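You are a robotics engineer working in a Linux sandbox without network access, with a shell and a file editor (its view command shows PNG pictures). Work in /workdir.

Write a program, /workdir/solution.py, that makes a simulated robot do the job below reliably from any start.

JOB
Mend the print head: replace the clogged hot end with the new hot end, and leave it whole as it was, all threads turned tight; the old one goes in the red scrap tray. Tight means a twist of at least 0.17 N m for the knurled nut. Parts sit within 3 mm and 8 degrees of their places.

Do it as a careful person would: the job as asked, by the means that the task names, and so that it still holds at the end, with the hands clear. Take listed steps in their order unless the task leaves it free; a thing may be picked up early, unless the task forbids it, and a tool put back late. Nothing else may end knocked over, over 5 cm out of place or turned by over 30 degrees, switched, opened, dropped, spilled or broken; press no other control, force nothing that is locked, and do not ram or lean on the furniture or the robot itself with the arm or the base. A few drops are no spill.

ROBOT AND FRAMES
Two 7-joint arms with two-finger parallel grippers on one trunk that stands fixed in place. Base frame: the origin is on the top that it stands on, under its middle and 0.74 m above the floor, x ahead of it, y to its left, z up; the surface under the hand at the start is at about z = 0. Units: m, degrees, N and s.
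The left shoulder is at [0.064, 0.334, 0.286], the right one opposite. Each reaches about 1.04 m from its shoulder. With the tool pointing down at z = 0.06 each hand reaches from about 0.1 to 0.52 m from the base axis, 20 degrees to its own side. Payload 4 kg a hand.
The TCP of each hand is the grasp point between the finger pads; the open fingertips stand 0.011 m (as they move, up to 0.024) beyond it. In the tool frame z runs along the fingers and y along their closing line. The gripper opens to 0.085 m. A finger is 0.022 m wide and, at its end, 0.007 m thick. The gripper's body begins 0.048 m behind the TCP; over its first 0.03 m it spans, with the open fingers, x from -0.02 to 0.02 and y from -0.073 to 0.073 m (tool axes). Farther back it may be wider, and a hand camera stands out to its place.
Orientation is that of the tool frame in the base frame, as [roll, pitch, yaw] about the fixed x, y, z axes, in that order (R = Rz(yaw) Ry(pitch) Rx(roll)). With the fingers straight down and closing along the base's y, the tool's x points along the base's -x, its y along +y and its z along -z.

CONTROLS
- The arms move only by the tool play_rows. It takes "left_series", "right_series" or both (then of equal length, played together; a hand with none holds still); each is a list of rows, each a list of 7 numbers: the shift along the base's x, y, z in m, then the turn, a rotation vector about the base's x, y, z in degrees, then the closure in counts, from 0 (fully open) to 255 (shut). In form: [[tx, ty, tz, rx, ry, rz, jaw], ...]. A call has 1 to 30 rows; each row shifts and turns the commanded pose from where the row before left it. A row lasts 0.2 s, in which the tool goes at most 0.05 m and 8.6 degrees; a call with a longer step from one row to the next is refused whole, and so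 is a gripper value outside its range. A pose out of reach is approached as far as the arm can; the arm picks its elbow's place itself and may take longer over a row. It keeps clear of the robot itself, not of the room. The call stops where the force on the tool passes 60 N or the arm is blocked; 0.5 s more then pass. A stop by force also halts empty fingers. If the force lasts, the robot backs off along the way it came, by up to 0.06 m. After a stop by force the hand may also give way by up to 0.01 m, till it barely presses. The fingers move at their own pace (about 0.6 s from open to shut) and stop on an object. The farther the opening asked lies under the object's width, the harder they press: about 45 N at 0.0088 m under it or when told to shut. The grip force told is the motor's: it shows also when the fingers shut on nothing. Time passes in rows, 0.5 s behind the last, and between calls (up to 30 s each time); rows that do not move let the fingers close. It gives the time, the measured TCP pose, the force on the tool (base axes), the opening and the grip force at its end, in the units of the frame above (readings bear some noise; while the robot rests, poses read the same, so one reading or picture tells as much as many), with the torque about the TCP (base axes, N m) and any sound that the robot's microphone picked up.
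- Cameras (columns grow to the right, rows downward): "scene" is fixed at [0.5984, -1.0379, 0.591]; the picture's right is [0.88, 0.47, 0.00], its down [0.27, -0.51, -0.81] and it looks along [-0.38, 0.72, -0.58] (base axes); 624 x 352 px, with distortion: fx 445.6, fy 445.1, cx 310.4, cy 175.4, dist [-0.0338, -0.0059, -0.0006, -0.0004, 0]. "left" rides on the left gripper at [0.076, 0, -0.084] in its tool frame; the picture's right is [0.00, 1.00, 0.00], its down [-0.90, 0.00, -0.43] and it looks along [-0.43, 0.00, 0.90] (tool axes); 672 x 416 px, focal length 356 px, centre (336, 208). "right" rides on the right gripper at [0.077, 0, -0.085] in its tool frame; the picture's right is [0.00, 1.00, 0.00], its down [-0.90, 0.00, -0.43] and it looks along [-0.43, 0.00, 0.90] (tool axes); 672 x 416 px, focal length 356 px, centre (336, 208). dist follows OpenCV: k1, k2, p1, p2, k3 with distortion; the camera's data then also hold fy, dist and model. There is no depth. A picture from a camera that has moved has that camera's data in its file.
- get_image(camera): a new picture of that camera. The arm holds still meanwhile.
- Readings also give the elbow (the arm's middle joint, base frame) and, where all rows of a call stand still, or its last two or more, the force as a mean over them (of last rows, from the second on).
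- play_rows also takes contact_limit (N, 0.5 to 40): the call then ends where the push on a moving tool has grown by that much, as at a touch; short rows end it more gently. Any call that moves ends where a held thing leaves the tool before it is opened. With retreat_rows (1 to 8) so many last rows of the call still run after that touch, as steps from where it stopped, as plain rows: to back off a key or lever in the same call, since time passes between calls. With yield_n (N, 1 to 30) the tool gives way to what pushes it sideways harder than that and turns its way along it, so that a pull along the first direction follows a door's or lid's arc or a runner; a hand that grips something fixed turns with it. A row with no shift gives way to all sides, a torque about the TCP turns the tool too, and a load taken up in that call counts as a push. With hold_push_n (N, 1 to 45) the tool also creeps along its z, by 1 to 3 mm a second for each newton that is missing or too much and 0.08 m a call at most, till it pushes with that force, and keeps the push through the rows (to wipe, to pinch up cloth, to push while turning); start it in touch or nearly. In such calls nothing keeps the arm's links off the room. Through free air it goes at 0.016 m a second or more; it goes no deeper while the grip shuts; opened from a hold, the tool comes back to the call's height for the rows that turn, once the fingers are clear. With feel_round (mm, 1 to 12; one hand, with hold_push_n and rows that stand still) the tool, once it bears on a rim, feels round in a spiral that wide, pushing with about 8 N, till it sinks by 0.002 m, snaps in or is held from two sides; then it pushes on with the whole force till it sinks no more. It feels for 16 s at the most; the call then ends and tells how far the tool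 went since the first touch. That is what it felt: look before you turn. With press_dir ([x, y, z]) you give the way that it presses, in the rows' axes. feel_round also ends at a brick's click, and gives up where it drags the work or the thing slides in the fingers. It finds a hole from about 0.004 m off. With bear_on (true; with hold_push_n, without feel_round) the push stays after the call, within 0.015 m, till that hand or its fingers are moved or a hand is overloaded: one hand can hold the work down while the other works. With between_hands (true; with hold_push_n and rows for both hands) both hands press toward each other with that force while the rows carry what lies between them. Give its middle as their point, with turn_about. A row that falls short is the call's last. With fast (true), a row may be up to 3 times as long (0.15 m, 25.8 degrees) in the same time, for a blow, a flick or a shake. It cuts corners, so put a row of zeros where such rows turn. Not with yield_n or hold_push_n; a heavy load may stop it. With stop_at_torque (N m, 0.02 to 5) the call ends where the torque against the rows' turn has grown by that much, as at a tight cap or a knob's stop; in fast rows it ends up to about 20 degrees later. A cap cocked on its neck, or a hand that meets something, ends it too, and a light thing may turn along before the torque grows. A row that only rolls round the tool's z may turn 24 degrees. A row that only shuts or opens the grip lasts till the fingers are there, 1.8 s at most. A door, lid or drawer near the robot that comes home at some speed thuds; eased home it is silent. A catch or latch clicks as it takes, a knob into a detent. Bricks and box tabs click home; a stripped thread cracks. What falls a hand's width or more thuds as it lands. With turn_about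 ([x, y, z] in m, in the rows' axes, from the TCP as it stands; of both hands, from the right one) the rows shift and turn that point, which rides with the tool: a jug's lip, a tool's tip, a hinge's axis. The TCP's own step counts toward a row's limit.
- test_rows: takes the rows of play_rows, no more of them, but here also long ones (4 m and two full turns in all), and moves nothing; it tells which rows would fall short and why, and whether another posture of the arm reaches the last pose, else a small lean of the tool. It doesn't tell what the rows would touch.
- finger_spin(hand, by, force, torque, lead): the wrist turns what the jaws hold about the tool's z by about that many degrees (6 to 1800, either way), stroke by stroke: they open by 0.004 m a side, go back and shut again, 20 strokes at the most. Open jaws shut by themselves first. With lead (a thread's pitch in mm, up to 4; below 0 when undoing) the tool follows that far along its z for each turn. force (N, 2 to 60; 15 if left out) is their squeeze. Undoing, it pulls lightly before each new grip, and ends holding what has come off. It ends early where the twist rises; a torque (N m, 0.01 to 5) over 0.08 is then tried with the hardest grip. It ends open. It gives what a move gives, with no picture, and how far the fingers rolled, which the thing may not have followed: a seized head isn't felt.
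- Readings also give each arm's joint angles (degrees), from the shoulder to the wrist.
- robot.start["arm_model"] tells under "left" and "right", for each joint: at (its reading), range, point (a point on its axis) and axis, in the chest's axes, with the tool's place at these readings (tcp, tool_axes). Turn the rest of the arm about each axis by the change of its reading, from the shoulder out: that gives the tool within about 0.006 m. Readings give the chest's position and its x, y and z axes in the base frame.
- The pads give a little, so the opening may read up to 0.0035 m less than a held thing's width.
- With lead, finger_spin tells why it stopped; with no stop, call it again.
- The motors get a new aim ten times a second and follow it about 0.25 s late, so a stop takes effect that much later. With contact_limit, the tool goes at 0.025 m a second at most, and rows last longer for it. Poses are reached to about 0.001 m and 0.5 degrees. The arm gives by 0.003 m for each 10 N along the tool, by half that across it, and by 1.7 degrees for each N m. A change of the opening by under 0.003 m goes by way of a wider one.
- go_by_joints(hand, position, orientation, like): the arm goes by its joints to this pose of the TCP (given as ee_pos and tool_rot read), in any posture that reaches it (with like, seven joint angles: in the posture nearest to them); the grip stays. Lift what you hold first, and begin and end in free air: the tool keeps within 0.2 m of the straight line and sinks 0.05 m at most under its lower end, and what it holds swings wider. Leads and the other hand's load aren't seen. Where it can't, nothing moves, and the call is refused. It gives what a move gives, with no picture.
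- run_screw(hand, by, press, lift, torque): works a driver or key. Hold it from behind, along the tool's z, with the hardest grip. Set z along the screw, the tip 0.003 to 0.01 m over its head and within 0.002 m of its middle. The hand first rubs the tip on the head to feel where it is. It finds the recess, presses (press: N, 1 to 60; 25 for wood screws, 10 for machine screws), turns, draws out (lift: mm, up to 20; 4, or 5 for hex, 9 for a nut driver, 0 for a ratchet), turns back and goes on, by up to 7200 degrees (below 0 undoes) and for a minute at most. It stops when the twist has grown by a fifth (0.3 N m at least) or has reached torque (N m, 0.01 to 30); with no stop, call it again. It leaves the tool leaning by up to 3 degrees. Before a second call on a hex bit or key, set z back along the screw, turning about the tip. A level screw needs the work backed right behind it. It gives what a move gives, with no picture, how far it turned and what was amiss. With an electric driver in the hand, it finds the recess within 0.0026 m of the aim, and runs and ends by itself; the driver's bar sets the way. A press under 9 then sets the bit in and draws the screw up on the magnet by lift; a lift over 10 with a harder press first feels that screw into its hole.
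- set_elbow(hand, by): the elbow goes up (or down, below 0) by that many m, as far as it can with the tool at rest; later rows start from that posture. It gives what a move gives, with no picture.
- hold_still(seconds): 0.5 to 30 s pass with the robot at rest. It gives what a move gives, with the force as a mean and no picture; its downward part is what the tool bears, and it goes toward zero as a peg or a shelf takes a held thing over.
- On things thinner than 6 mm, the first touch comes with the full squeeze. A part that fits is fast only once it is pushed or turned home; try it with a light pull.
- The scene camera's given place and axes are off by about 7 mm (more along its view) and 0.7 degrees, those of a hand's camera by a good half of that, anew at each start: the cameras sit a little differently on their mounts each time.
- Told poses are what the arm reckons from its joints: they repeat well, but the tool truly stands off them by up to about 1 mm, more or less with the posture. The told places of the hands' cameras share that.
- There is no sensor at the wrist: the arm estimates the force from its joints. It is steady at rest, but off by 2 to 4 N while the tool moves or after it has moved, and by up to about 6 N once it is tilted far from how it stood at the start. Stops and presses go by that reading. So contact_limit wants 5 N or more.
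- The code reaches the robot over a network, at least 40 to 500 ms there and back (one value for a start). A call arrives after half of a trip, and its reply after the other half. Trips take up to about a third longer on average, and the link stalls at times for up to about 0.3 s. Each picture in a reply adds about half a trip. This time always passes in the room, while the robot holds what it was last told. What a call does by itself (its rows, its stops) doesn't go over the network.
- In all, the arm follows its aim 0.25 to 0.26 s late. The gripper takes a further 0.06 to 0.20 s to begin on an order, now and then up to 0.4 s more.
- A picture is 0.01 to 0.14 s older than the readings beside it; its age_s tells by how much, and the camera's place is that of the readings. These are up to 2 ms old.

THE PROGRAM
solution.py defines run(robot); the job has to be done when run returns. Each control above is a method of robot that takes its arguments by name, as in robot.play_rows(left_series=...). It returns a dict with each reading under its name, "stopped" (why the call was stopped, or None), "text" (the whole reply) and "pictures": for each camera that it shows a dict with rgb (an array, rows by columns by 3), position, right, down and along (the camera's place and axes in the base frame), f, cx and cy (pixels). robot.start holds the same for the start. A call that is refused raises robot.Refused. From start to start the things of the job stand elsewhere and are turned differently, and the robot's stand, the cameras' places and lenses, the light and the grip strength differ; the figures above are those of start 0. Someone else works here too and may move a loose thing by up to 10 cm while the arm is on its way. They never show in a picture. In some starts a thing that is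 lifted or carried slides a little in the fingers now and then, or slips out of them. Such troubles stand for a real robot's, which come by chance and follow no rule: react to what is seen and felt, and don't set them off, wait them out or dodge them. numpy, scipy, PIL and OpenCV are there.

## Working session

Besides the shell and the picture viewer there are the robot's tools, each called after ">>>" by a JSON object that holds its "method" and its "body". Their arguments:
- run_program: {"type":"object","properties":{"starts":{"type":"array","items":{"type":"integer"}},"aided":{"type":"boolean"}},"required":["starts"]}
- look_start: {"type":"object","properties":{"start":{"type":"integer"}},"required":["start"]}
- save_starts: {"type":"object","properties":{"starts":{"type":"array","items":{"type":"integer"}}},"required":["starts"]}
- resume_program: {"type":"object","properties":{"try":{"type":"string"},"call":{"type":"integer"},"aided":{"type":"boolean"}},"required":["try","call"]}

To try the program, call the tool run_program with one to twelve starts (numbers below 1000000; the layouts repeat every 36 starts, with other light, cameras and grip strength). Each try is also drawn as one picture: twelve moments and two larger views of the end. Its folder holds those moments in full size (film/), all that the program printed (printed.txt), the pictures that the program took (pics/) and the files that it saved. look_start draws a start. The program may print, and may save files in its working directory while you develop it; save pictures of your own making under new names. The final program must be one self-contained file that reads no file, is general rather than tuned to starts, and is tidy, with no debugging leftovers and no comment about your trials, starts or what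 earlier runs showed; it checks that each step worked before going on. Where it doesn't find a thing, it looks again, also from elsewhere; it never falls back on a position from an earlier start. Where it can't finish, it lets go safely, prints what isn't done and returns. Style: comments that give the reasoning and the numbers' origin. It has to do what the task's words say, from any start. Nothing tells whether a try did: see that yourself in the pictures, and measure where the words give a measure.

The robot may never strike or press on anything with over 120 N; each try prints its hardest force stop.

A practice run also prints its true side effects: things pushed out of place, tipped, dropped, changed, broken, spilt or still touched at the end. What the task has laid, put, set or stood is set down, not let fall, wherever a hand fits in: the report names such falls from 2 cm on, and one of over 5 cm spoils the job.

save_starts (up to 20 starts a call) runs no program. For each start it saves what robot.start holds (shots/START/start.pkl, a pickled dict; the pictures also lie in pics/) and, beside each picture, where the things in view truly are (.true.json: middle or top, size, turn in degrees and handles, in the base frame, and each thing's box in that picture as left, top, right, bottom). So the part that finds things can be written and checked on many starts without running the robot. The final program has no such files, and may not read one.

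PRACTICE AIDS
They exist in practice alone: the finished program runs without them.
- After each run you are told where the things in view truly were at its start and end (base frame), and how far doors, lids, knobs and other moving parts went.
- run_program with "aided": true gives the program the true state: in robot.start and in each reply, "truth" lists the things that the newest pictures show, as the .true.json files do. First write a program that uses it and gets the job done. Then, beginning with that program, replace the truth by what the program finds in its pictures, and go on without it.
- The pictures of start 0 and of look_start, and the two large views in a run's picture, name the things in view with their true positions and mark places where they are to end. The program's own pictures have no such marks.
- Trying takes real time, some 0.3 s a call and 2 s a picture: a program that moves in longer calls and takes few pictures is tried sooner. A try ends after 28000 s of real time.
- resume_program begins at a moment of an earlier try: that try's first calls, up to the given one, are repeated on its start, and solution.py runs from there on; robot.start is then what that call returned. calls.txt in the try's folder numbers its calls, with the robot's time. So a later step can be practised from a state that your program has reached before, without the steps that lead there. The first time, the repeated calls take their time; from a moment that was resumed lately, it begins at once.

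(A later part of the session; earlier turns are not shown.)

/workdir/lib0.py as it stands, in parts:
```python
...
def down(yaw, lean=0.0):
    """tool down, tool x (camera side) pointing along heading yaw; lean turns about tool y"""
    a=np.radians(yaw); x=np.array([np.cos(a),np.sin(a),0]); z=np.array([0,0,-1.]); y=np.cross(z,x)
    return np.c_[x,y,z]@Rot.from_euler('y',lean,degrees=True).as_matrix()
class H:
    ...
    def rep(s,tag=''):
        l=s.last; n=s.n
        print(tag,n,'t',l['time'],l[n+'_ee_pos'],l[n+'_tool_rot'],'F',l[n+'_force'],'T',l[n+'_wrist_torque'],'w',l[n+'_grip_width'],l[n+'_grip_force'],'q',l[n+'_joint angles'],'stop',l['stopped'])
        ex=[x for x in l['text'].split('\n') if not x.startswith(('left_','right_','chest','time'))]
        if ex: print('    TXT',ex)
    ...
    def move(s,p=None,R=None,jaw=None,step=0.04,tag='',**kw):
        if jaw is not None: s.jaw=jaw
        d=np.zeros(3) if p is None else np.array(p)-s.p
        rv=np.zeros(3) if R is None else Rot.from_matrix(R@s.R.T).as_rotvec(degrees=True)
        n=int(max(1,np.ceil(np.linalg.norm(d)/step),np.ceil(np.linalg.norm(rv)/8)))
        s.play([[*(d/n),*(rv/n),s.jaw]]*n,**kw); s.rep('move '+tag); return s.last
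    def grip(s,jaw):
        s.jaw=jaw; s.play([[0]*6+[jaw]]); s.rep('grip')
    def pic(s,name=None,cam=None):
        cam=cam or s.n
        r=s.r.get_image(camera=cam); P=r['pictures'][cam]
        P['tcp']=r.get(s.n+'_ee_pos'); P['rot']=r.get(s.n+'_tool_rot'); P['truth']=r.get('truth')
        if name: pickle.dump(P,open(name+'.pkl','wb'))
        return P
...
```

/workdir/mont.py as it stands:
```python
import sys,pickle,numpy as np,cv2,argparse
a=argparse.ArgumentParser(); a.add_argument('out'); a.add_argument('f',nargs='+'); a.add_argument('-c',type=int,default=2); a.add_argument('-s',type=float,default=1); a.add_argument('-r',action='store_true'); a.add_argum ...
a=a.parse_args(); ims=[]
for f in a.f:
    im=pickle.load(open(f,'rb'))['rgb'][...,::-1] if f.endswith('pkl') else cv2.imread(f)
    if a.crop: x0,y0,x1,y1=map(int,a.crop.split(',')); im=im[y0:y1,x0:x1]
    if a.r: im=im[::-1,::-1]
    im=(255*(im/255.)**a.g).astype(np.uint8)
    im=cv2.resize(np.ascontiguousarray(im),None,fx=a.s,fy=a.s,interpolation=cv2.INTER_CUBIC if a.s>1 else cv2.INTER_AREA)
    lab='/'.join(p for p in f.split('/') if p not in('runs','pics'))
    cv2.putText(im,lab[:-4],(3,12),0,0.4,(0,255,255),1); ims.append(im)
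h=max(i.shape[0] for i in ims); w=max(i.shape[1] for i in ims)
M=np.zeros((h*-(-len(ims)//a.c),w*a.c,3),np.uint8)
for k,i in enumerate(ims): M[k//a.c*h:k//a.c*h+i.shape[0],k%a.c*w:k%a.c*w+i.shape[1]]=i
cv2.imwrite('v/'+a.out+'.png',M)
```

View /workdir/v/m1.png

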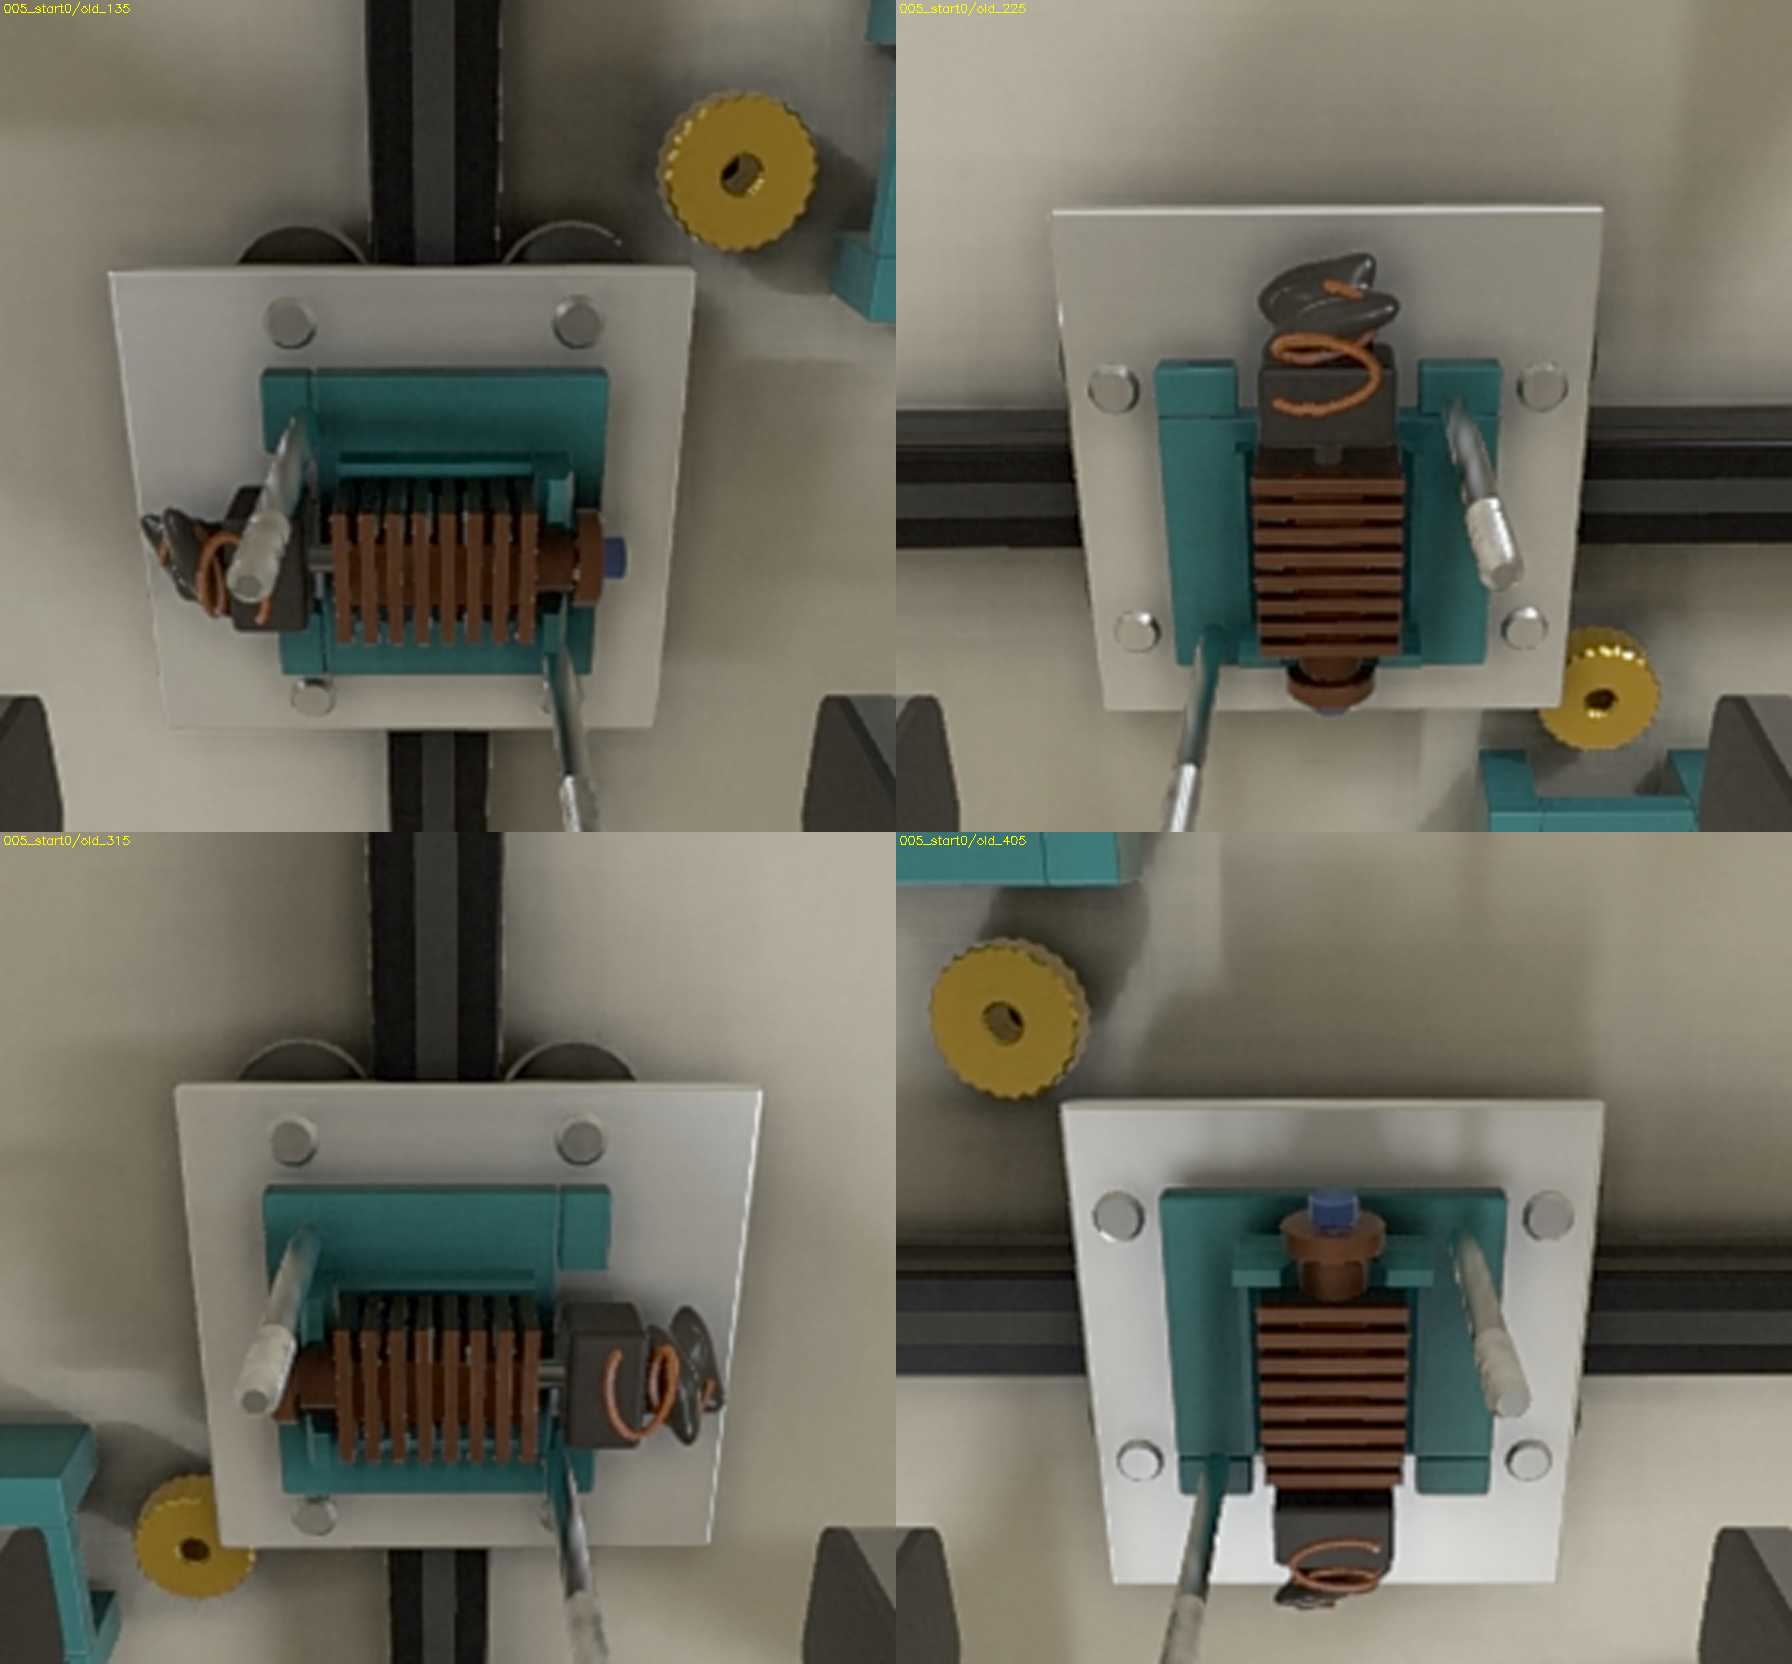

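View /workdir/v/m2.png

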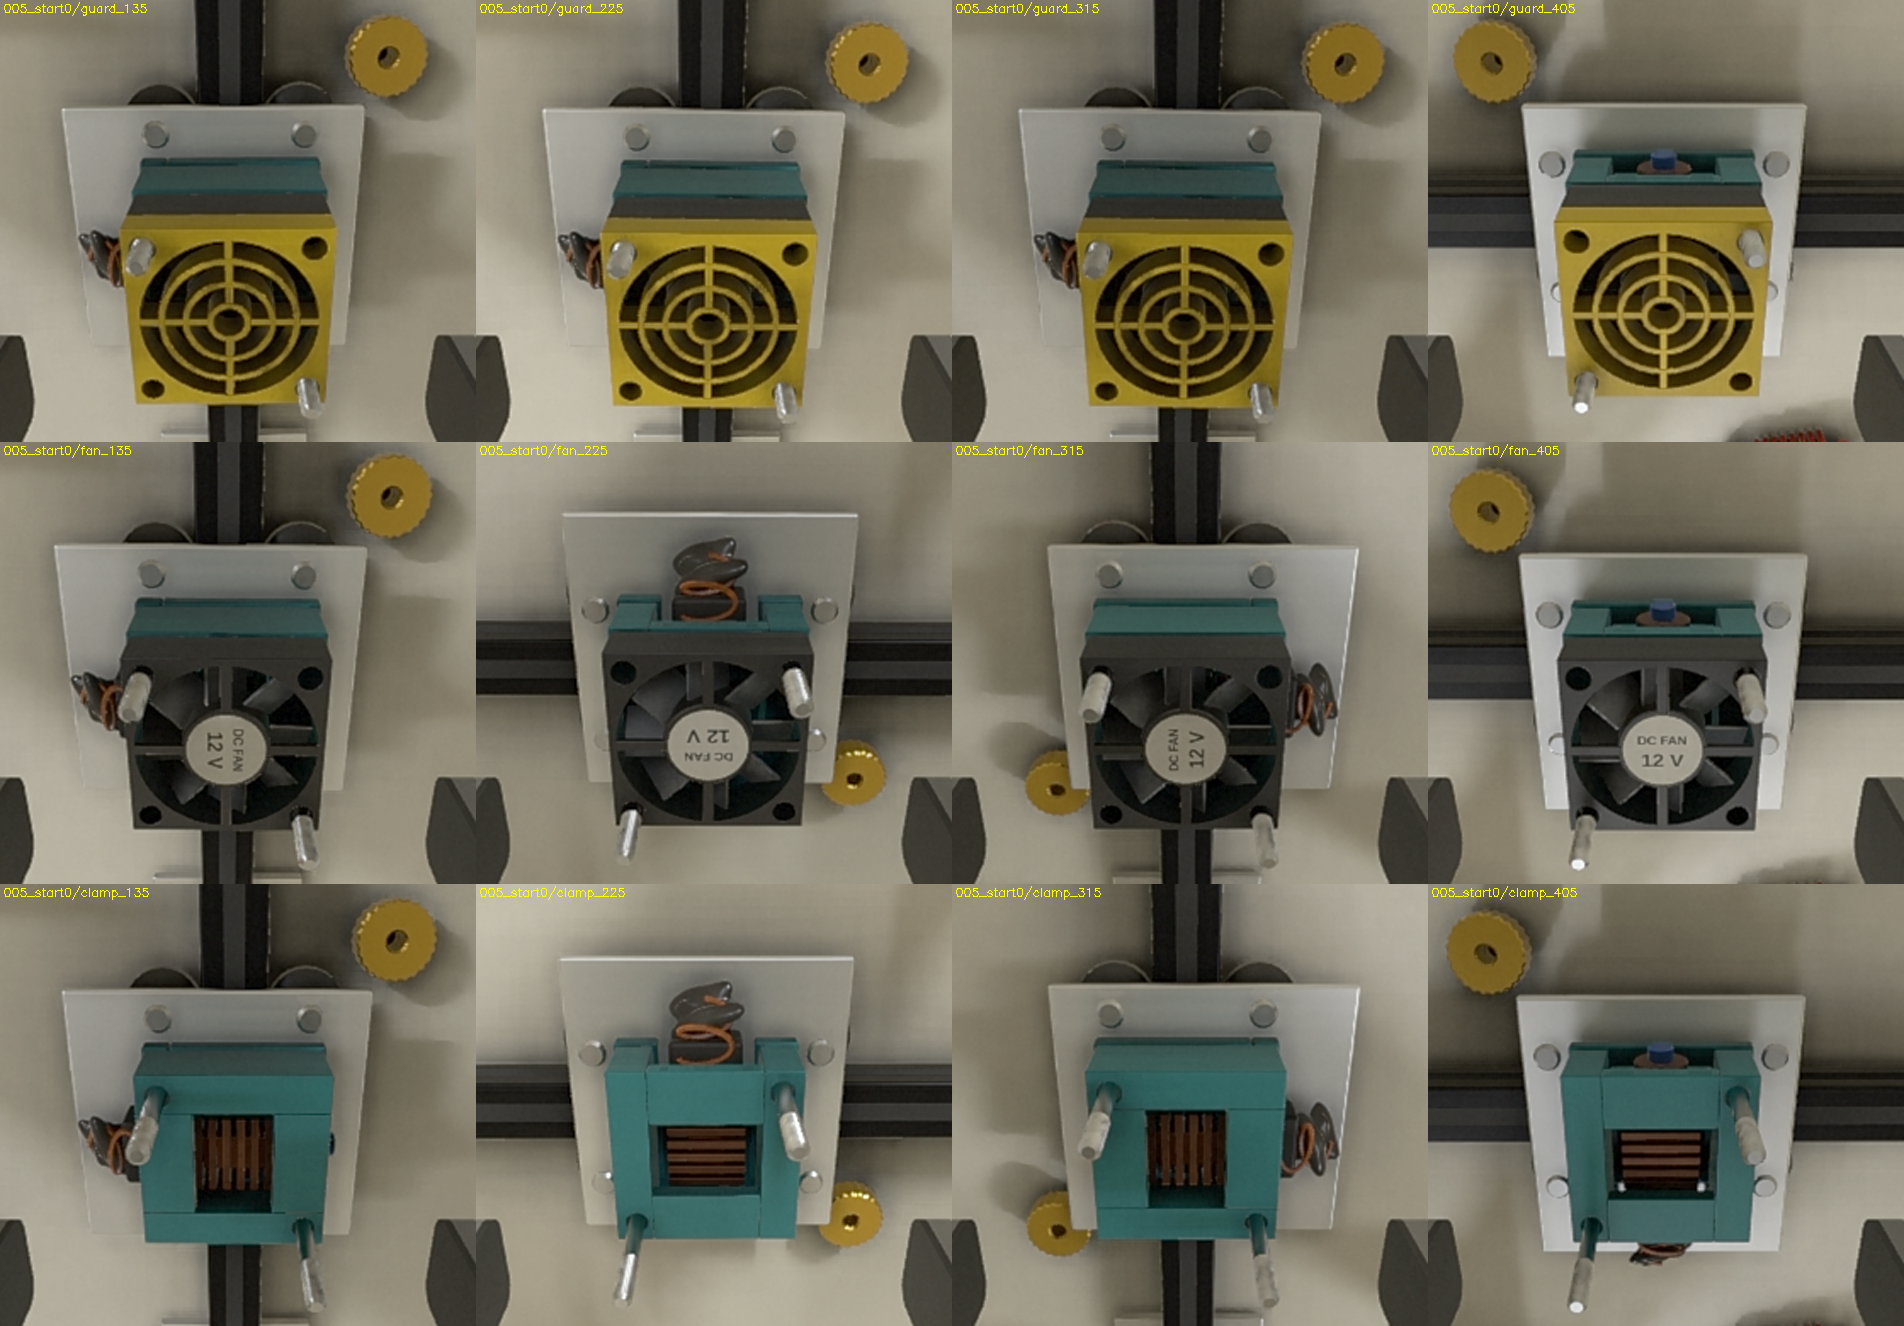

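```bash
cd /workdir; R=runs/005_start0; sed -n 55,70p $R/calls.txt; cat > e4.py <<'E'
def run(robot):
    L=H(robot,'left'); L.jaw=0
    for i,(p,y) in enumerate([([0.17,-0.1,0.3],290),([0.25,0.0,0.33],340),([0.17,-0.15,0.3],380)]):
        L.move(p,down(y)); P=L.pic('s%d'%i)
        print([(t['name'],t['centre'],t['yaw'],t['tilt']) for t in P['truth'] if 'nut' in t['name']])
E
cat lib0.py e4.py > solution.py
```

```text
55 217.1 s finger_spin
56 217.4 s get_image
57 268.1 s finger_spin
58 269.2 s play_rows
59 272.7 s play_rows
60 273.7 s play_rows
61 273.9 s get_image
62 276.7 s play_rows
63 278.2 s play_rows
64 280.5 s play_rows
65 281.8 s play_rows
66 282.9 s play_rows
67 283.2 s get_image
68 284.4 s play_rows
69 288.1 s play_rows
70 290.5 s play_rows
```

>>> {"method": "resume_program", "body": {"try": "005_start0", "call": 62, "aided": true}}

```text
start 0: the program ran to its end; ended at 284 s after 6 calls; force stops 0; side effects: none; picture: runs/006_start0/film.png
truly, at the start (base frame, m): hot end middle [0.211, -0.404, 0.008], turned -124.0 degrees; hot end clamp middle [0.262, -0.279, 0.047], turned -45.0 degrees; head fan middle [0.262, -0.279, 0.065], turned -45.0 degrees; fan guard middle [0.262, -0.279, 0.077], turned -45.0 degrees; knurled nut middle [0.29, -0.279, 0.089], turned -45.0 degrees; knurled nut middle [0.233, -0.279, 0.089], turned -45.0 degrees; clogged hot end middle [0.256, -0.284, 0.044], turned -45.0 degrees; red scrap tray top [0.495, -0.512, 0.004], turned -45.0 degrees; print head leaflet middle [0.479, -0.128, 0.133], turned -38.0 degrees; scrap tray middle [0.495, -0.512, 0.011], turned -45.0 degrees
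truly, at the end (base frame, m): hot end middle [0.211, -0.404, 0.008], turned -124.0 degrees; hot end clamp middle [0.262, -0.279, 0.047], turned -45.0 degrees; head fan middle [0.262, -0.279, 0.065], turned -45.0 degrees; fan guard middle [0.262, -0.279, 0.077], turned -45.0 degrees; knurled nut middle [0.29, -0.279, 0.089], turned -45.0 degrees; knurled nut middle [0.159, -0.179, 0.011], turned -165.0 degrees; clogged hot end middle [0.256, -0.284, 0.044], turned -45.0 degrees; red scrap tray top [0.495, -0.512, 0.004], turned -45.0 degrees; print head leaflet middle [0.479, -0.128, 0.133], turned -38.0 degrees
move  left t 278.5 [0.1697, -0.0991, 0.2993] [179.9, 0.1, -69.9] F [0.4, -0.3, -0.7] T [0.03, 0.01, 0.12] w 0.0851 0.0 q [62.9, 20.3, -18.1, 84.1, 6.3, 76.6, -11.5] stop None
    TXT ["left joints allow a turn about the tool's z of: [240.0, -180.0]", 'heard: thud']
[('knurled nut', [0.29, -0.279, 0.089], -45.0, 0), ('knurled nut', [0.159, -0.179, 0.011], -165.0, 90)]
move  left t 281.0 [0.2501, -0.0, 0.3308] [-180.0, 0.0, -19.9] F [1.4, -1.5, 0.4] T [0.25, 0.21, -0.14] w 0.0851 0.1 q [54.4, 10.2, -6.7, 90.9, 1.2, 79.0, -41.3] stop None
    TXT ["left joints allow a turn about the tool's z of: [220.0, -140.0]"]
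[('knurled nut', [0.29, -0.279, 0.089], -45.0, 0), ('knurled nut', [0.159, -0.179, 0.011], -165.0, 90)]
move  left t 283.1 [0.17, -0.1505, 0.2994] [-179.6, 0.0, 20.0] F [0.9, 0.2, -0.7] T [-0.09, 0.23, -0.04] w 0.0851 0.0 q [80.1, 26.1, 5.3, 74.0, -2.4, 80.5, -95.0] stop None
    TXT ["left joints allow a turn about the tool's z of: [320.0, -90.0]"]
[('knurled nut', [0.29, -0.279, 0.089], -45.0, 0), ('knurled nut', [0.159, -0.179, 0.011], -165.0, 90)]
```

```bash
cd /workdir; R=runs/006_start0; python mont.py m1 $R/s?.pkl runs/005_start0/pics/088_scene.png
```

```text
(no output)
```

View /workdir/v/m1.png

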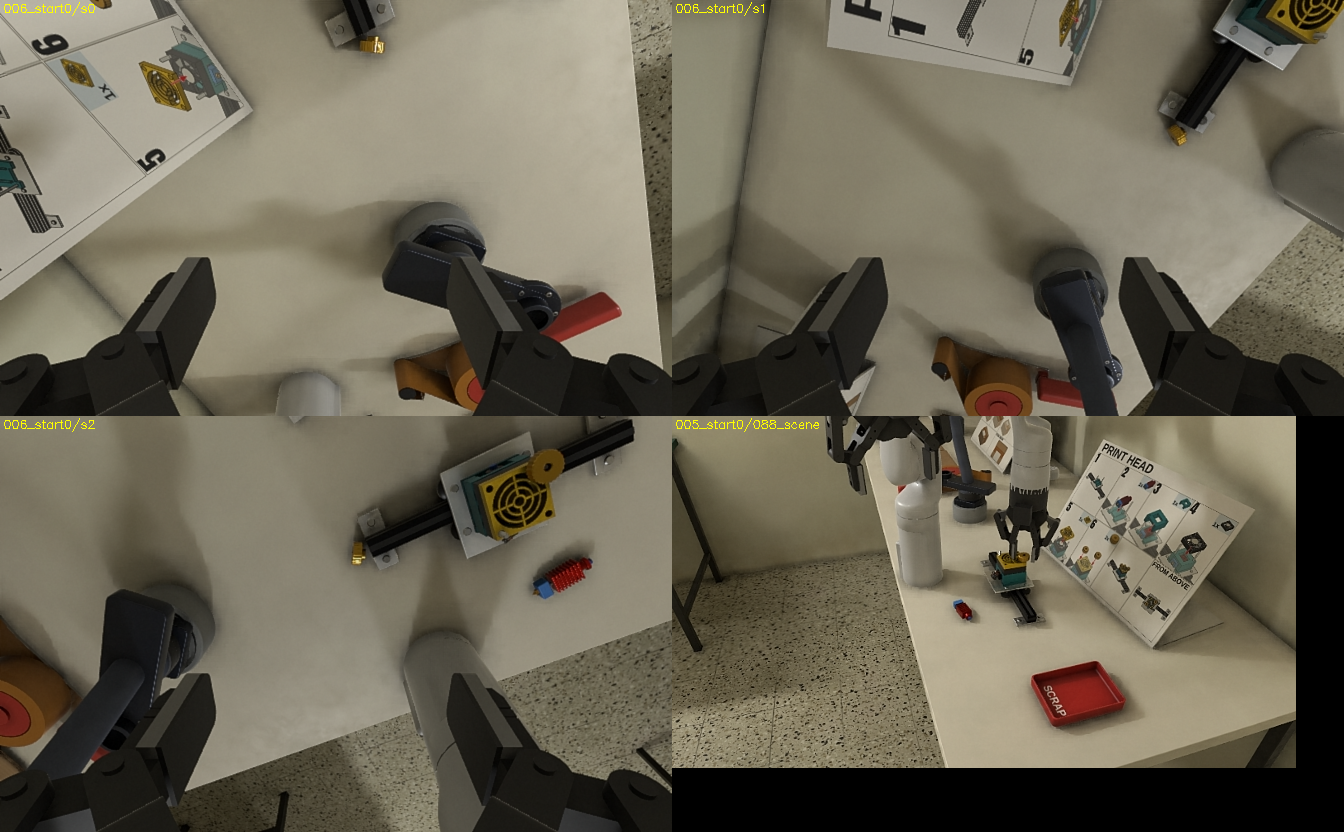

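```bash
cd /workdir; tail -2 runs/005_start0/calls.txt; cat >> lib0.py <<'E'
    def settle(s,p,R,n=3):
        for i in range(n):
            e=np.array(p)-s.p; a=Rot.from_matrix(R@s.R.T).as_rotvec(degrees=True)
            if np.abs(e).max()<0.00021 and np.abs(a).max()<0.15: break
            s.move(p,R,tag='settle')
def jw(w): return float(np.clip(255*(1-w/0.085),0,255))
def tr(L,cam='left'):
    P=L.pic(cam=cam)
    print('   TRUTH',[(t['name'],t['centre'],t['yaw'],t['tilt']) for t in P['truth'] if 'centre' in t and 'leaf' not in t['name'] and 'tray' not in t['name']])
    return P['truth']
E
cat > e5.py <<'E'
def run(robot):
    L=H(robot,'left'); L.jaw=jw(0.036)
    c=np.array([0.2616,-0.2786,0.0])
    L.last=robot.set_elbow(hand='left',by=0.2); L.rep('elbow')
    L.move(c+[0,0,0.125],down(225)); L.settle(c+[0,0,0.125],down(225))
    L.move(c+[0,0,0.065],contact_limit=6); L.settle(c+[0,0,0.065],down(225)); L.pic('old_pre'); L.grip(255); L.pic('old_grip')
    L.move(c+[0,0,0.13],contact_limit=8); L.pic('old_held')
    L.move([0.365,-0.29,0.13]); L.move([0.365,-0.29,0.04]); L.move([0.365,-0.29,0.02],contact_limit=6,step=0.002); L.grip(jw(0.04)); L.move([0.365,-0.29,0.07]); L.pic('old_lay'); L.move([0.365,-0.29,0.13],jaw=0)
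    for y in (135,225,315,405):
        L.move([c[0],c[1],0.11],down(y)); L.pic('empty_%d'%y)
    L.move(c+[0,0,0.13],down(326),jaw=jw(0.05))
    L.last=robot.set_elbow(hand='left',by=0.2); L.rep('elbow')
    n=np.array([0.211,-0.404,0.008])+0.004*np.array([np.cos(np.radians(-34)),np.sin(np.radians(-34)),0])
    R=down(326,17)
    print(R)
    p=n-R[:,2]*0.020
    L.move(p+[0,0,0.10],R); L.move(p+[0,0,0.04],R); L.pic('new0'); L.move(p,R,contact_limit=6); L.grip(255); L.pic('new_grip')
    L.move(p+[0,0,0.04],R,step=0.01); tr(L)
    q=np.array([0.19,-0.34,0.008]); R=down(315,17); p=q-R[:,2]*0.02
    L.move(p+[0,0,0.04],R,step=0.01); L.move(p-[0,0,0.005],R,contact_limit=6); L.grip(jw(0.04)); L.move(p+[0,0,0.1],R); tr(L)
    for y in (405,360,315,270,225,180,135):
        L.move(q+[0,0,0.085],down(y),jaw=jw(0.05)); L.pic('new_%d'%y)
E
cat lib0.py e5.py > solution.py
```

```text
189 673.9 s get_image
190 677.2 s play_rows
```

>>> {"method": "resume_program", "body": {"try": "005_start0", "call": 190, "aided": true}}

```text
start 0: the program ran to its end; ended at 554 s after 58 calls; force stops 0; side effects: none; picture: runs/007_start0/film.png
truly, at the start (base frame, m): hot end middle [0.211, -0.404, 0.008], turned -124.0 degrees; hot end clamp middle [0.262, -0.279, 0.047], turned -45.0 degrees; head fan middle [0.262, -0.279, 0.065], turned -45.0 degrees; fan guard middle [0.262, -0.279, 0.077], turned -45.0 degrees; knurled nut middle [0.29, -0.279, 0.089], turned -45.0 degrees; knurled nut middle [0.233, -0.279, 0.089], turned -45.0 degrees; clogged hot end middle [0.256, -0.284, 0.044], turned -45.0 degrees; red scrap tray top [0.495, -0.512, 0.004], turned -45.0 degrees; print head leaflet middle [0.479, -0.128, 0.133], turned -38.0 degrees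; scrap tray middle [0.495, -0.512, 0.011], turned -45.0 degrees
truly, at the end (base frame, m): hot end middle [0.211, -0.404, 0.008], turned -124.0 degrees; hot end clamp middle [0.262, -0.279, 0.047], turned -45.0 degrees; head fan middle [0.263, -0.279, 0.066], turned -45.0 degrees; fan guard middle [0.262, -0.277, 0.078], turned -45.0 degrees; knurled nut middle [0.29, -0.279, 0.089], turned 138.0 degrees; knurled nut middle [0.13, -0.018, 0.007], turned 133.0 degrees; clogged hot end middle [0.256, -0.284, 0.044], turned -45.0 degrees; red scrap tray top [0.495, -0.512, 0.004], turned -45.0 degrees; print head leaflet middle [0.479, -0.128, 0.133], turned -38.0 degrees; scrap tray middle [0.495, -0.512, 0.011], turned -45.0 degrees
left hand out of reach, approached as far as the arm can: row 2 (row 2: the arm would meet the other arm; short by 0.001 m and 3.0 degrees)', "left joints allow a turn about the tool's z of: [50.0, 0.0]", 'hardest press of base, trunk or arm so far: 52 N', 'stops so far: 5']
move  left t 544.2 [0.1895, -0.3398, 0.0931] [-179.9, 0.1, -0.1] F [1.2, -0.9, 1.0] T [0.0, 0.02, 0.03] w 0.0499 0.0 q [64.0, 75.6, -70.9, 38.2, 66.1, 90.1, -99.6] stop None
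    TXT ["left joints allow a turn about the tool's z of: [140.0, -80.0]", 'hardest press of base, trunk or arm so far: 52 N', 'stops so far: 5']
move  left t 546.4 [0.1909, -0.3403, 0.0937] [180.0, -0.3, -45.4] F [1.8, -0.6, -0.2] T [-0.02, 0.22, 0.0] w 0.0499 0.1 q [63.8, 76.2, -73.3, 38.4, 68.7, 90.7, -54.9] stop None
    TXT ["left joints allow a turn about the tool's z of: [90.0, -120.0]", 'hardest press of base, trunk or arm so far: 52 N', 'stops so far: 5']
move  left t 548.7 [0.1904, -0.3395, 0.0927] [-179.8, 0.2, -89.8] F [-0.1, -0.1, -0.5] T [-0.05, -0.06, -0.02] w 0.0499 0.2 q [63.8, 77.5, -77.5, 38.0, 72.7, 92.6, -11.0] stop None
    TXT ["left joints allow a turn about the tool's z of: [50.0, -170.0]", 'hardest press of base, trunk or arm so far: 52 N', 'stops so far: 5']
move  left t 551.0 [0.1896, -0.3407, 0.0928] [180.0, -0.1, -135.1] F [0.7, -1.1, -1.6] T [0.0, 0.04, -0.02] w 0.0499 0.1 q [63.6, 78.1, -79.9, 38.1, 74.8, 93.1, 34.0] stop None
    TXT ["left joints allow a turn about the tool's z of: [0.0, -210.0]", 'hardest press of base, trunk or arm so far: 52 N', 'stops so far: 5']
move  left t 552.5 [0.1895, -0.3407, 0.0925] [-179.9, -0.1, -144.5] F [0.2, -0.7, -0.7] T [0.05, -0.01, -0.02] w 0.0499 0.0 q [63.6, 78.1, -79.8, 38.2, 74.7, 93.0, 43.4] stop None
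    TXT ['left hand out of reach, approached as far as the arm can: row 2 (row 2: the arm would meet the other arm; short by 0.0 m and 5.0 degrees)', "left joints allow a turn about the tool's z of: [0.0, -220.0]", 'hardest press of base, trunk or arm so far: 52 N', 'stops so far: 5']
move  left t 553.7 [0.1896, -0.3407, 0.0925] [-179.9, -0.1, -144.5] F [0.5, -0.7, -0.9] T [0.04, -0.01, -0.05] w 0.0499 0.0 q [63.6, 78.1, -79.8, 38.2, 74.7, 93.1, 43.3] stop None
    TXT ['left hand out of reach, approached as far as the arm can: row 1 (row 1: the arm would meet the other arm; short by 0.0 m and 7.0 degrees)', "left joints allow a turn about the tool's z of: [0.0, -220.0]", 'hardest press of base, trunk or arm so far: 52 N', 'stops so far: 5']
```

```bash
cd /workdir; R=runs/007_start0; grep -v 'TXT \["left joints allow[^"]*"\]' $R/printed.txt | cut -c1-260; python mont.py m1 $R/empty_*.pkl  -c 2 -g 0.7 -s 3.2 --crop 196,40,476,300; python mont.py m2 $R/old_*.pkl $R/new*.pkl  -c 5 -g 0.7 -s 1.4 --crop 196,60,476,360
```

```text
elbow left t 476.9 [0.1544, -0.1043, 0.2387] [-178.9, 0.4, -7.5] F [-0.6, -1.3, -1.8] T [0.26, -0.11, -0.02] w 0.0851 0.1 q [64.9, 24.1, -18.5, 90.3, 8.0, 68.0, -77.5] stop None
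    TXT ['left hand out of reach, approached as far as the arm can: row 1', 'hardest press of base, trunk or arm so far: 52 N', 'stops so far: 4']
move  left t 480.8 [0.2609, -0.2785, 0.1249] [-179.8, -0.2, -135.1] F [-1.5, -2.1, -0.4] T [0.4, -0.23, -0.05] w 0.0365 0.1 q [57.1, 59.8, -40.4, 53.0, 35.1, 76.9, 45.9] stop None
    TXT ["left joints allow a turn about the tool's z of: [140.0, -250.0]", 'hardest press of base, trunk or arm so far: 52 N', 'stops so far: 4']
move settle left t 481.7 [0.262, -0.2789, 0.1252] [179.8, 0.0, -134.9] F [0.3, -0.5, 0.0] T [0.12, 0.05, 0.04] w 0.0365 0.1 q [57.3, 60.2, -40.3, 51.9, 34.9, 77.8, 46.2] stop None
    TXT ["left joints allow a turn about the tool's z of: [140.0, -250.0]", 'hardest press of base, trunk or arm so far: 52 N', 'stops so far: 4']
move settle left t 482.7 [0.2622, -0.2789, 0.125] [179.8, 0.0, -134.9] F [-0.1, -0.4, -0.2] T [0.11, -0.02, 0.05] w 0.0365 0.0 q [57.3, 60.2, -40.3, 51.9, 34.9, 77.8, 46.2] stop None
    TXT ["left joints allow a turn about the tool's z of: [140.0, -250.0]", 'hardest press of base, trunk or arm so far: 52 N', 'stops so far: 4']
move settle left t 483.6 [0.2616, -0.2781, 0.1248] [-179.6, 0.3, -134.9] F [0.7, -1.0, -1.5] T [0.17, -0.01, -0.01] w 0.0365 0.0 q [57.4, 59.7, -40.1, 53.1, 35.3, 76.9, 45.6] stop None
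    TXT ["left joints allow a turn about the tool's z of: [140.0, -250.0]", 'hardest press of base, trunk or arm so far: 52 N', 'stops so far: 4']
move  left t 485.1 [0.2616, -0.2786, 0.1185] [-179.5, 0.4, -134.9] F [-0.8, 0.3, 1.0] T [0.13, -0.07, 0.02] w 0.0365 0.1 q [57.5, 60.1, -39.7, 53.5, 35.4, 76.1, 45.4] stop stopped in row 1 (left hand): the force on the tool changed by as much as was asked; the
    TXT ["left joints allow a turn about the tool's z of: [140.0, -250.0]", 'hardest press of base, trunk or arm so far: 52 N', 'stops so far: 4', "stopped in row 1 (left hand): the force on the tool changed by as much as was asked; the commanded pose now lies
move settle left t 486.3 [0.2614, -0.2784, 0.0907] [-179.4, -0.2, -135.3] F [-1.9, 15.5, 34.0] T [0.28, 0.07, -0.01] w 0.0518 24.0 q [56.9, 61.5, -39.1, 56.0, 35.8, 72.1, 45.1] stop None
    TXT ["left joints allow a turn about the tool's z of: [140.0, -260.0]", 'hardest press of base, trunk or arm so far: 52 N', 'stops so far: 4']
move settle left t 487.2 [0.2602, -0.2822, 0.0667] [-178.1, -0.3, -134.4] F [-9.1, 14.2, 38.9] T [-0.62, -1.15, 0.25] w 0.0733 4.3 q [57.3, 62.5, -37.8, 58.4, 36.9, 67.7, 42.6] stop None
    TXT ["left joints allow a turn about the tool's z of: [140.0, -260.0]", 'hardest press of base, trunk or arm so far: 52 N', 'stops so far: 4']
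move settle left t 488.2 [0.2605, -0.2826, 0.0567] [178.9, -0.4, -135.6] F [-3.5, -2.8, 24.6] T [0.03, -0.52, -0.06] w 0.0861 4.9 q [57.5, 65.3, -38.6, 53.8, 35.7, 71.5, 46.2] stop None
    TXT ["left joints allow a turn about the tool's z of: [140.0, -260.0]", 'hardest press of base, trunk or arm so far: 52 N', 'stops so far: 4']
grip left t 494.2 [0.2602, -0.2821, 0.056] [178.9, -0.3, -135.7] F [-3.0, -1.7, 24.1] T [-0.02, -0.36, -0.08] w 0.0877 5.0 q [57.5, 65.3, -38.5, 54.1, 35.8, 71.3, 46.2] stop None
    TXT ["left joints allow a turn about the tool's z of: [140.0, -260.0]", 'hardest press of base, trunk or arm so far: 52 N', 'stops so far: 4']
move  left t 496.0 [0.2613, -0.2834, 0.063] [178.6, -0.2, -135.6] F [0.9, 0.3, 9.7] T [-0.08, 0.17, -0.22] w 0.0806 0.7 q [57.7, 65.2, -38.6, 52.7, 35.4, 72.8, 46.8] stop stopped in row 1 (left hand): the force on the tool changed by as much as was asked; the 
    TXT ["left joints allow a turn about the tool's z of: [140.0, -250.0]", 'hardest press of base, trunk or arm so far: 52 N', 'stops so far: 4', "stopped in row 1 (left hand): the force on the tool changed by as much as was asked; the commanded pose now lies
move  left t 497.5 [0.2667, -0.2891, 0.077] [177.8, -0.4, -136.7] F [-1.2, 3.9, 4.0] T [-0.34, 0.01, 0.11] w 0.073 7.2 q [58.4, 65.7, -38.4, 48.0, 34.1, 76.7, 50.2] stop stopped in row 3 (left hand): the held thing left the tool; the commanded pose is now the 
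    TXT ["left joints allow a turn about the tool's z of: [130.0, -250.0]", 'hardest press of base, trunk or arm so far: 52 N', 'stops so far: 4', 'stopped in row 3 (left hand): the held thing left the tool; the commanded pose is now the measured one']
move  left t 499.1 [0.2871, -0.3123, 0.0754] [171.8, -9.2, -134.0] F [-0.8, 0.3, 2.1] T [0.23, -0.03, -0.14] w 0.0368 21.1 q [57.5, 72.6, -37.2, 30.7, 23.4, 84.8, 60.4] stop stopped in row 3 (left hand): the arm was blocked (hand on something outside); the com
    TXT ["left joints allow a turn about the tool's z of: [120.0, -250.0]", 'hardest press of base, trunk or arm so far: 52 N', 'stops so far: 5', 'stopped in row 3 (left hand): the arm was blocked (hand on something outside); the commanded pose is now the mea
move  left t 500.8 [0.2864, -0.3123, 0.076] [171.7, -9.4, -134.4] F [0.3, 1.8, 1.7] T [0.07, 0.05, -0.21] w 0.0381 16.7 q [57.5, 72.6, -37.2, 30.7, 23.3, 85.0, 60.8] stop stopped in row 5 (left hand): the force on the tool changed by as much as was asked; the 
    TXT ["left joints allow a turn about the tool's z of: [120.0, -250.0]", 'hardest press of base, trunk or arm so far: 52 N', 'stops so far: 5', "stopped in row 5 (left hand): the force on the tool changed by as much as was asked; the commanded pose now lies
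grip left t 502.3 [0.2887, -0.3144, 0.0785] [172.3, -9.6, -134.4] F [2.7, -3.5, 3.2] T [0.02, -0.12, -0.22] w 0.0419 0.1 q [57.4, 72.4, -37.2, 30.5, 23.3, 84.7, 60.9] stop None
    TXT ["left joints allow a turn about the tool's z of: [120.0, -250.0]", 'hardest press of base, trunk or arm so far: 52 N', 'stops so far: 5']
move  left t 504.4 [0.36, -0.2894, 0.0666] [172.0, -9.5, -134.5] F [0.0, -1.3, -0.8] T [0.26, 0.02, -0.09] w 0.04 0.0 q [53.5, 76.0, -36.3, 23.0, 23.4, 89.2, 68.9] stop None
    TXT ["left joints allow a turn about the tool's z of: [110.0, -250.0]", 'hardest press of base, trunk or arm so far: 52 N', 'stops so far: 5']
move  left t 507.1 [0.3671, -0.2886, 0.1289] [171.8, -9.4, -134.4] F [0.3, -1.7, -1.3] T [0.26, -0.09, -0.06] w 0.0851 0.2 q [56.9, 76.6, -35.4, 7.2, 23.0, 102.5, 72.0] stop None
    TXT ["left joints allow a turn about the tool's z of: [100.0, -240.0]", 'hardest press of base, trunk or arm so far: 52 N', 'stops so far: 5']
move  left t 510.2 [0.2612, -0.2791, 0.1103] [-179.9, 0.0, 135.0] F [0.3, 0.3, 0.7] T [0.07, -0.12, -0.07] w 0.0851 0.1 q [56.0, 61.9, -44.1, 53.5, 39.1, 76.7, 133.9] stop None
    TXT ["left joints allow a turn about the tool's z of: [50.0, -350.0]", 'hardest press of base, trunk or arm so far: 52 N', 'stops so far: 5']
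move  left t 513.7 [0.2616, -0.2795, 0.1101] [179.8, -0.2, -135.0] F [0.3, -0.1, 0.1] T [0.1, 0.06, -0.05] w 0.0851 0.0 q [61.5, 58.1, -26.4, 53.5, 23.0, 72.8, 51.6] stop None
    TXT ["left joints allow a turn about the tool's z of: [140.0, -260.0]", 'hardest press of base, trunk or arm so far: 52 N', 'stops so far: 5']
move  left t 517.2 [0.2612, -0.2788, 0.1102] [-179.9, 0.3, -44.9] F [0.2, -0.6, -0.6] T [0.11, -0.01, -0.13] w 0.0851 0.0 q [68.8, 55.8, -7.1, 53.9, 6.1, 71.0, -29.9] stop None
    TXT ["left joints allow a turn about the tool's z of: [230.0, -160.0]", 'hardest press of base, trunk or arm so far: 52 N', 'stops so far: 5']
move  left t 520.6 [0.2616, -0.2786, 0.1105] [-179.9, 0.0, 44.6] F [0.8, 1.1, -0.5] T [-0.15, 0.09, -0.08] w 0.0851 0.0 q [75.9, 55.2, 10.8, 54.8, -9.4, 70.9, -111.1] stop None
    TXT ["left joints allow a turn about the tool's z of: [320.0, -80.0]", 'hardest press of base, trunk or arm so far: 52 N', 'stops so far: 5']
move  left t 523.7 [0.2611, -0.2781, 0.1308] [-179.9, 0.0, -33.9] F [-0.2, -0.4, -1.1] T [0.11, -0.01, -0.16] w 0.0506 0.0 q [69.3, 54.3, -6.0, 52.9, 5.2, 73.0, -40.4] stop None
    TXT ["left joints allow a turn about the tool's z of: [240.0, -150.0]", 'hardest press of base, trunk or arm so far: 52 N', 'stops so far: 5']
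elbow left t 524.8 [0.2613, -0.278, 0.13] [-179.8, 0.0, -33.7] F [0.2, -0.4, -0.9] T [0.12, 0.04, -0.08] w 0.0506 0.1 q [69.3, 54.4, -5.9, 52.9, 5.2, 73.0, -40.6] stop None
    TXT ['left hand out of reach, approached as far as the arm can: row 1', 'hardest press of base, trunk or arm so far: 52 N', 'stops so far: 5']
[[ 0.79281257 -0.5591929   0.24238713]
 [-0.53475883 -0.82903757 -0.16349218]
 [ 0.2923717   0.         -0.95630476]]
move  left t 526.1 [0.2247, -0.3665, 0.1281] [-179.7, -12.0, -34.1] F [0.5, -0.1, -0.8] T [-0.06, 0.04, -0.07] w 0.0506 0.0 q [80.1, 59.9, -1.0, 42.2, 10.3, 70.0, -49.3] stop None
    TXT ['left hand out of reach, approached as far as the arm can: row 3 (row 3: the arm would meet the other arm; short by 0.006 m and 1.0 degrees)', "left joints allow a turn about the tool's z of: [240.0, -140.0]", 'hardest press of base, trunk or arm so f
move  left t 527.0 [0.2239, -0.368, 0.126] [179.9, -12.4, -34.1] F [1.0, -0.7, -1.1] T [0.04, 0.14, 0.01] w 0.0506 0.0 q [80.2, 59.6, -0.9, 43.4, 10.4, 68.6, -49.6] stop None
    TXT ['left hand out of reach, approached as far as the arm can: row 1 (row 1: the arm would meet the other arm; short by 0.033 m and 2.0 degrees)', "left joints allow a turn about the tool's z of: [140.0, -140.0]", 'hardest press of base, trunk or arm so f
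move  left t 532.4 [0.216, -0.3881, 0.0695] [-179.9, -15.0, -34.0] F [0.1, -1.2, 0.8] T [0.23, 0.0, 0.17] w 0.0506 0.1 q [69.7, 71.1, -46.5, 42.1, 58.7, 72.9, -68.9] stop None
    TXT ['left hand out of reach, approached as far as the arm can: row 2 (row 2: the arm would meet the other arm; short by 0.01 m and 0.0 degrees)', "left joints allow a turn about the tool's z of: [110.0, -110.0]", 'hardest press of base, trunk or arm so fa
grip left t 533.7 [0.2158, -0.388, 0.0694] [-179.9, -15.0, -34.0] F [0.8, -1.5, 1.1] T [0.27, 0.08, 0.17] w 0.0 36.0 q [69.7, 71.1, -46.5, 42.1, 58.7, 72.9, -68.9] stop None
    TXT ["left joints allow a turn about the tool's z of: [110.0, -110.0]", 'hardest press of base, trunk or arm so far: 52 N', 'stops so far: 5']
move  left t 535.0 [0.2159, -0.388, 0.0694] [-179.9, -15.0, -34.0] F [0.7, -1.8, 0.8] T [0.32, 0.03, 0.17] w 0.0 36.3 q [69.7, 71.2, -46.5, 42.1, 58.7, 72.9, -68.9] stop None
    TXT ['left hand out of reach, approached as far as the arm can: row 1 (row 1: the arm would meet the other arm; short by 0.008 m and 1.0 degrees)', "left joints allow a turn about the tool's z of: [110.0, -110.0]", 'hardest press of base, trunk or arm so f
   TRUTH [('hot end', [0.211, -0.404, 0.008], -124.0, 0), ('hot end clamp', [0.262, -0.279, 0.047], -45.0, 0), ('head fan', [0.263, -0.279, 0.066], -45.0, 0), ('fan guard', [0.262, -0.277, 0.078], -45.0, 0), ('knurled nut', [0.29, -0.279, 0.089], 138.0, 0), ('
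move  left t 536.5 [0.2092, -0.3766, 0.0692] [179.9, -15.3, -36.3] F [-0.2, -0.9, -0.5] T [0.06, -0.3, -0.08] w 0.0 35.9 q [68.0, 69.1, -46.6, 48.6, 59.2, 70.0, -70.3] stop None
    TXT ['left hand out of reach, approached as far as the arm can: row 2 (row 2: the arm would meet the other arm; short by 0.004 m and 1.0 degrees)', "left joints allow a turn about the tool's z of: [90.0, -100.0]", 'hardest press of base, trunk or arm so fa
move  left t 537.4 [0.209, -0.3766, 0.0689] [-180.0, -15.2, -36.3] F [-0.7, -0.8, -0.9] T [0.06, -0.34, -0.03] w 0.0 36.8 q [68.1, 69.1, -46.6, 48.5, 59.2, 70.1, -70.2] stop None
    TXT ['left hand out of reach, approached as far as the arm can: row 1 (row 1: the arm would meet the other arm; short by 0.033 m and 4.0 degrees)', "left joints allow a turn about the tool's z of: [90.0, -100.0]", 'hardest press of base, trunk or arm so fa
grip left t 538.7 [0.209, -0.3766, 0.0688] [-180.0, -15.2, -36.3] F [-0.7, -0.5, -0.6] T [0.01, -0.31, -0.03] w 0.04 0.1 q [68.1, 69.1, -46.6, 48.5, 59.2, 70.1, -70.2] stop None
    TXT ["left joints allow a turn about the tool's z of: [90.0, -100.0]", 'hardest press of base, trunk or arm so far: 52 N', 'stops so far: 5']
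move  left t 539.8 [0.2, -0.3596, 0.0938] [179.7, -16.2, -39.8] F [0.3, -0.3, 0.3] T [-0.02, 0.05, -0.14] w 0.04 0.0 q [65.9, 64.4, -47.3, 56.4, 59.2, 68.0, -70.8] stop None
    TXT ['left hand out of reach, approached as far as the arm can: row 1 (row 1: the arm would meet the other arm; short by 0.006 m and 1.0 degrees)', "left joints allow a turn about the tool's z of: [40.0, -110.0]", 'hardest press of base, trunk or arm so fa
   TRUTH [('hot end', [0.211, -0.404, 0.008], -124.0, 0), ('hot end clamp', [0.262, -0.279, 0.047], -45.0, 0), ('head fan', [0.263, -0.279, 0.066], -45.0, 0), ('fan guard', [0.262, -0.277, 0.078], -45.0, 0), ('knurled nut', [0.29, -0.279, 0.089], 138.0, 0), ('
move  left t 541.3 [0.1978, -0.3569, 0.0928] [178.2, -13.9, -26.8] F [-0.2, -0.6, -0.1] T [-0.07, -0.16, -0.02] w 0.0499 0.1 q [67.7, 65.1, -45.4, 52.4, 55.7, 71.1, -80.3] stop None
    TXT ['left hand out of reach, approached as far as the arm can: row 2 (row 2: the arm would meet the other arm; short by 0.001 m and 3.0 degrees)', "left joints allow a turn about the tool's z of: [50.0, 0.0]", 'hardest press of base, trunk or arm so far: 
move  left t 544.2 [0.1895, -0.3398, 0.0931] [-179.9, 0.1, -0.1] F [1.2, -0.9, 1.0] T [0.0, 0.02, 0.03] w 0.0499 0.0 q [64.0, 75.6, -70.9, 38.2, 66.1, 90.1, -99.6] stop None
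    TXT ["left joints allow a turn about the tool's z of: [140.0, -80.0]", 'hardest press of base, trunk or arm so far: 52 N', 'stops so far: 5']
move  left t 546.4 [0.1909, -0.3403, 0.0937] [180.0, -0.3, -45.4] F [1.8, -0.6, -0.2] T [-0.02, 0.22, 0.0] w 0.0499 0.1 q [63.8, 76.2, -73.3, 38.4, 68.7, 90.7, -54.9] stop None
    TXT ["left joints allow a turn about the tool's z of: [90.0, -120.0]", 'hardest press of base, trunk or arm so far: 52 N', 'stops so far: 5']
move  left t 548.7 [0.1904, -0.3395, 0.0927] [-179.8, 0.2, -89.8] F [-0.1, -0.1, -0.5] T [-0.05, -0.06, -0.02] w 0.0499 0.2 q [63.8, 77.5, -77.5, 38.0, 72.7, 92.6, -11.0] stop None
    TXT ["left joints allow a turn about the tool's z of: [50.0, -170.0]", 'hardest press of base, trunk or arm so far: 52 N', 'stops so far: 5']
move  left t 551.0 [0.1896, -0.3407, 0.0928] [180.0, -0.1, -135.1] F [0.7, -1.1, -1.6] T [0.0, 0.04, -0.02] w 0.0499 0.1 q [63.6, 78.1, -79.9, 38.1, 74.8, 93.1, 34.0] stop None
    TXT ["left joints allow a turn about the tool's z of: [0.0, -210.0]", 'hardest press of base, trunk or arm so far: 52 N', 'stops so far: 5']
move  left t 552.5 [0.1895, -0.3407, 0.0925] [-179.9, -0.1, -144.5] F [0.2, -0.7, -0.7] T [0.05, -0.01, -0.02] w 0.0499 0.0 q [63.6, 78.1, -79.8, 38.2, 74.7, 93.0, 43.4] stop None
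    TXT ['left hand out of reach, approached as far as the arm can: row 2 (row 2: the arm would meet the other arm; short by 0.0 m and 5.0 degrees)', "left joints allow a turn about the tool's z of: [0.0, -220.0]", 'hardest press of base, trunk or arm so far: 
move  left t 553.7 [0.1896, -0.3407, 0.0925] [-179.9, -0.1, -144.5] F [0.5, -0.7, -0.9] T [0.04, -0.01, -0.05] w 0.0499 0.0 q [63.6, 78.1, -79.8, 38.2, 74.7, 93.1, 43.3] stop None
    TXT ['left hand out of reach, approached as far as the arm can: row 1 (row 1: the arm would meet the other arm; short by 0.0 m and 7.0 degrees)', "left joints allow a turn about the tool's z of: [0.0, -220.0]", 'hardest press of base, trunk or arm so far: 
```

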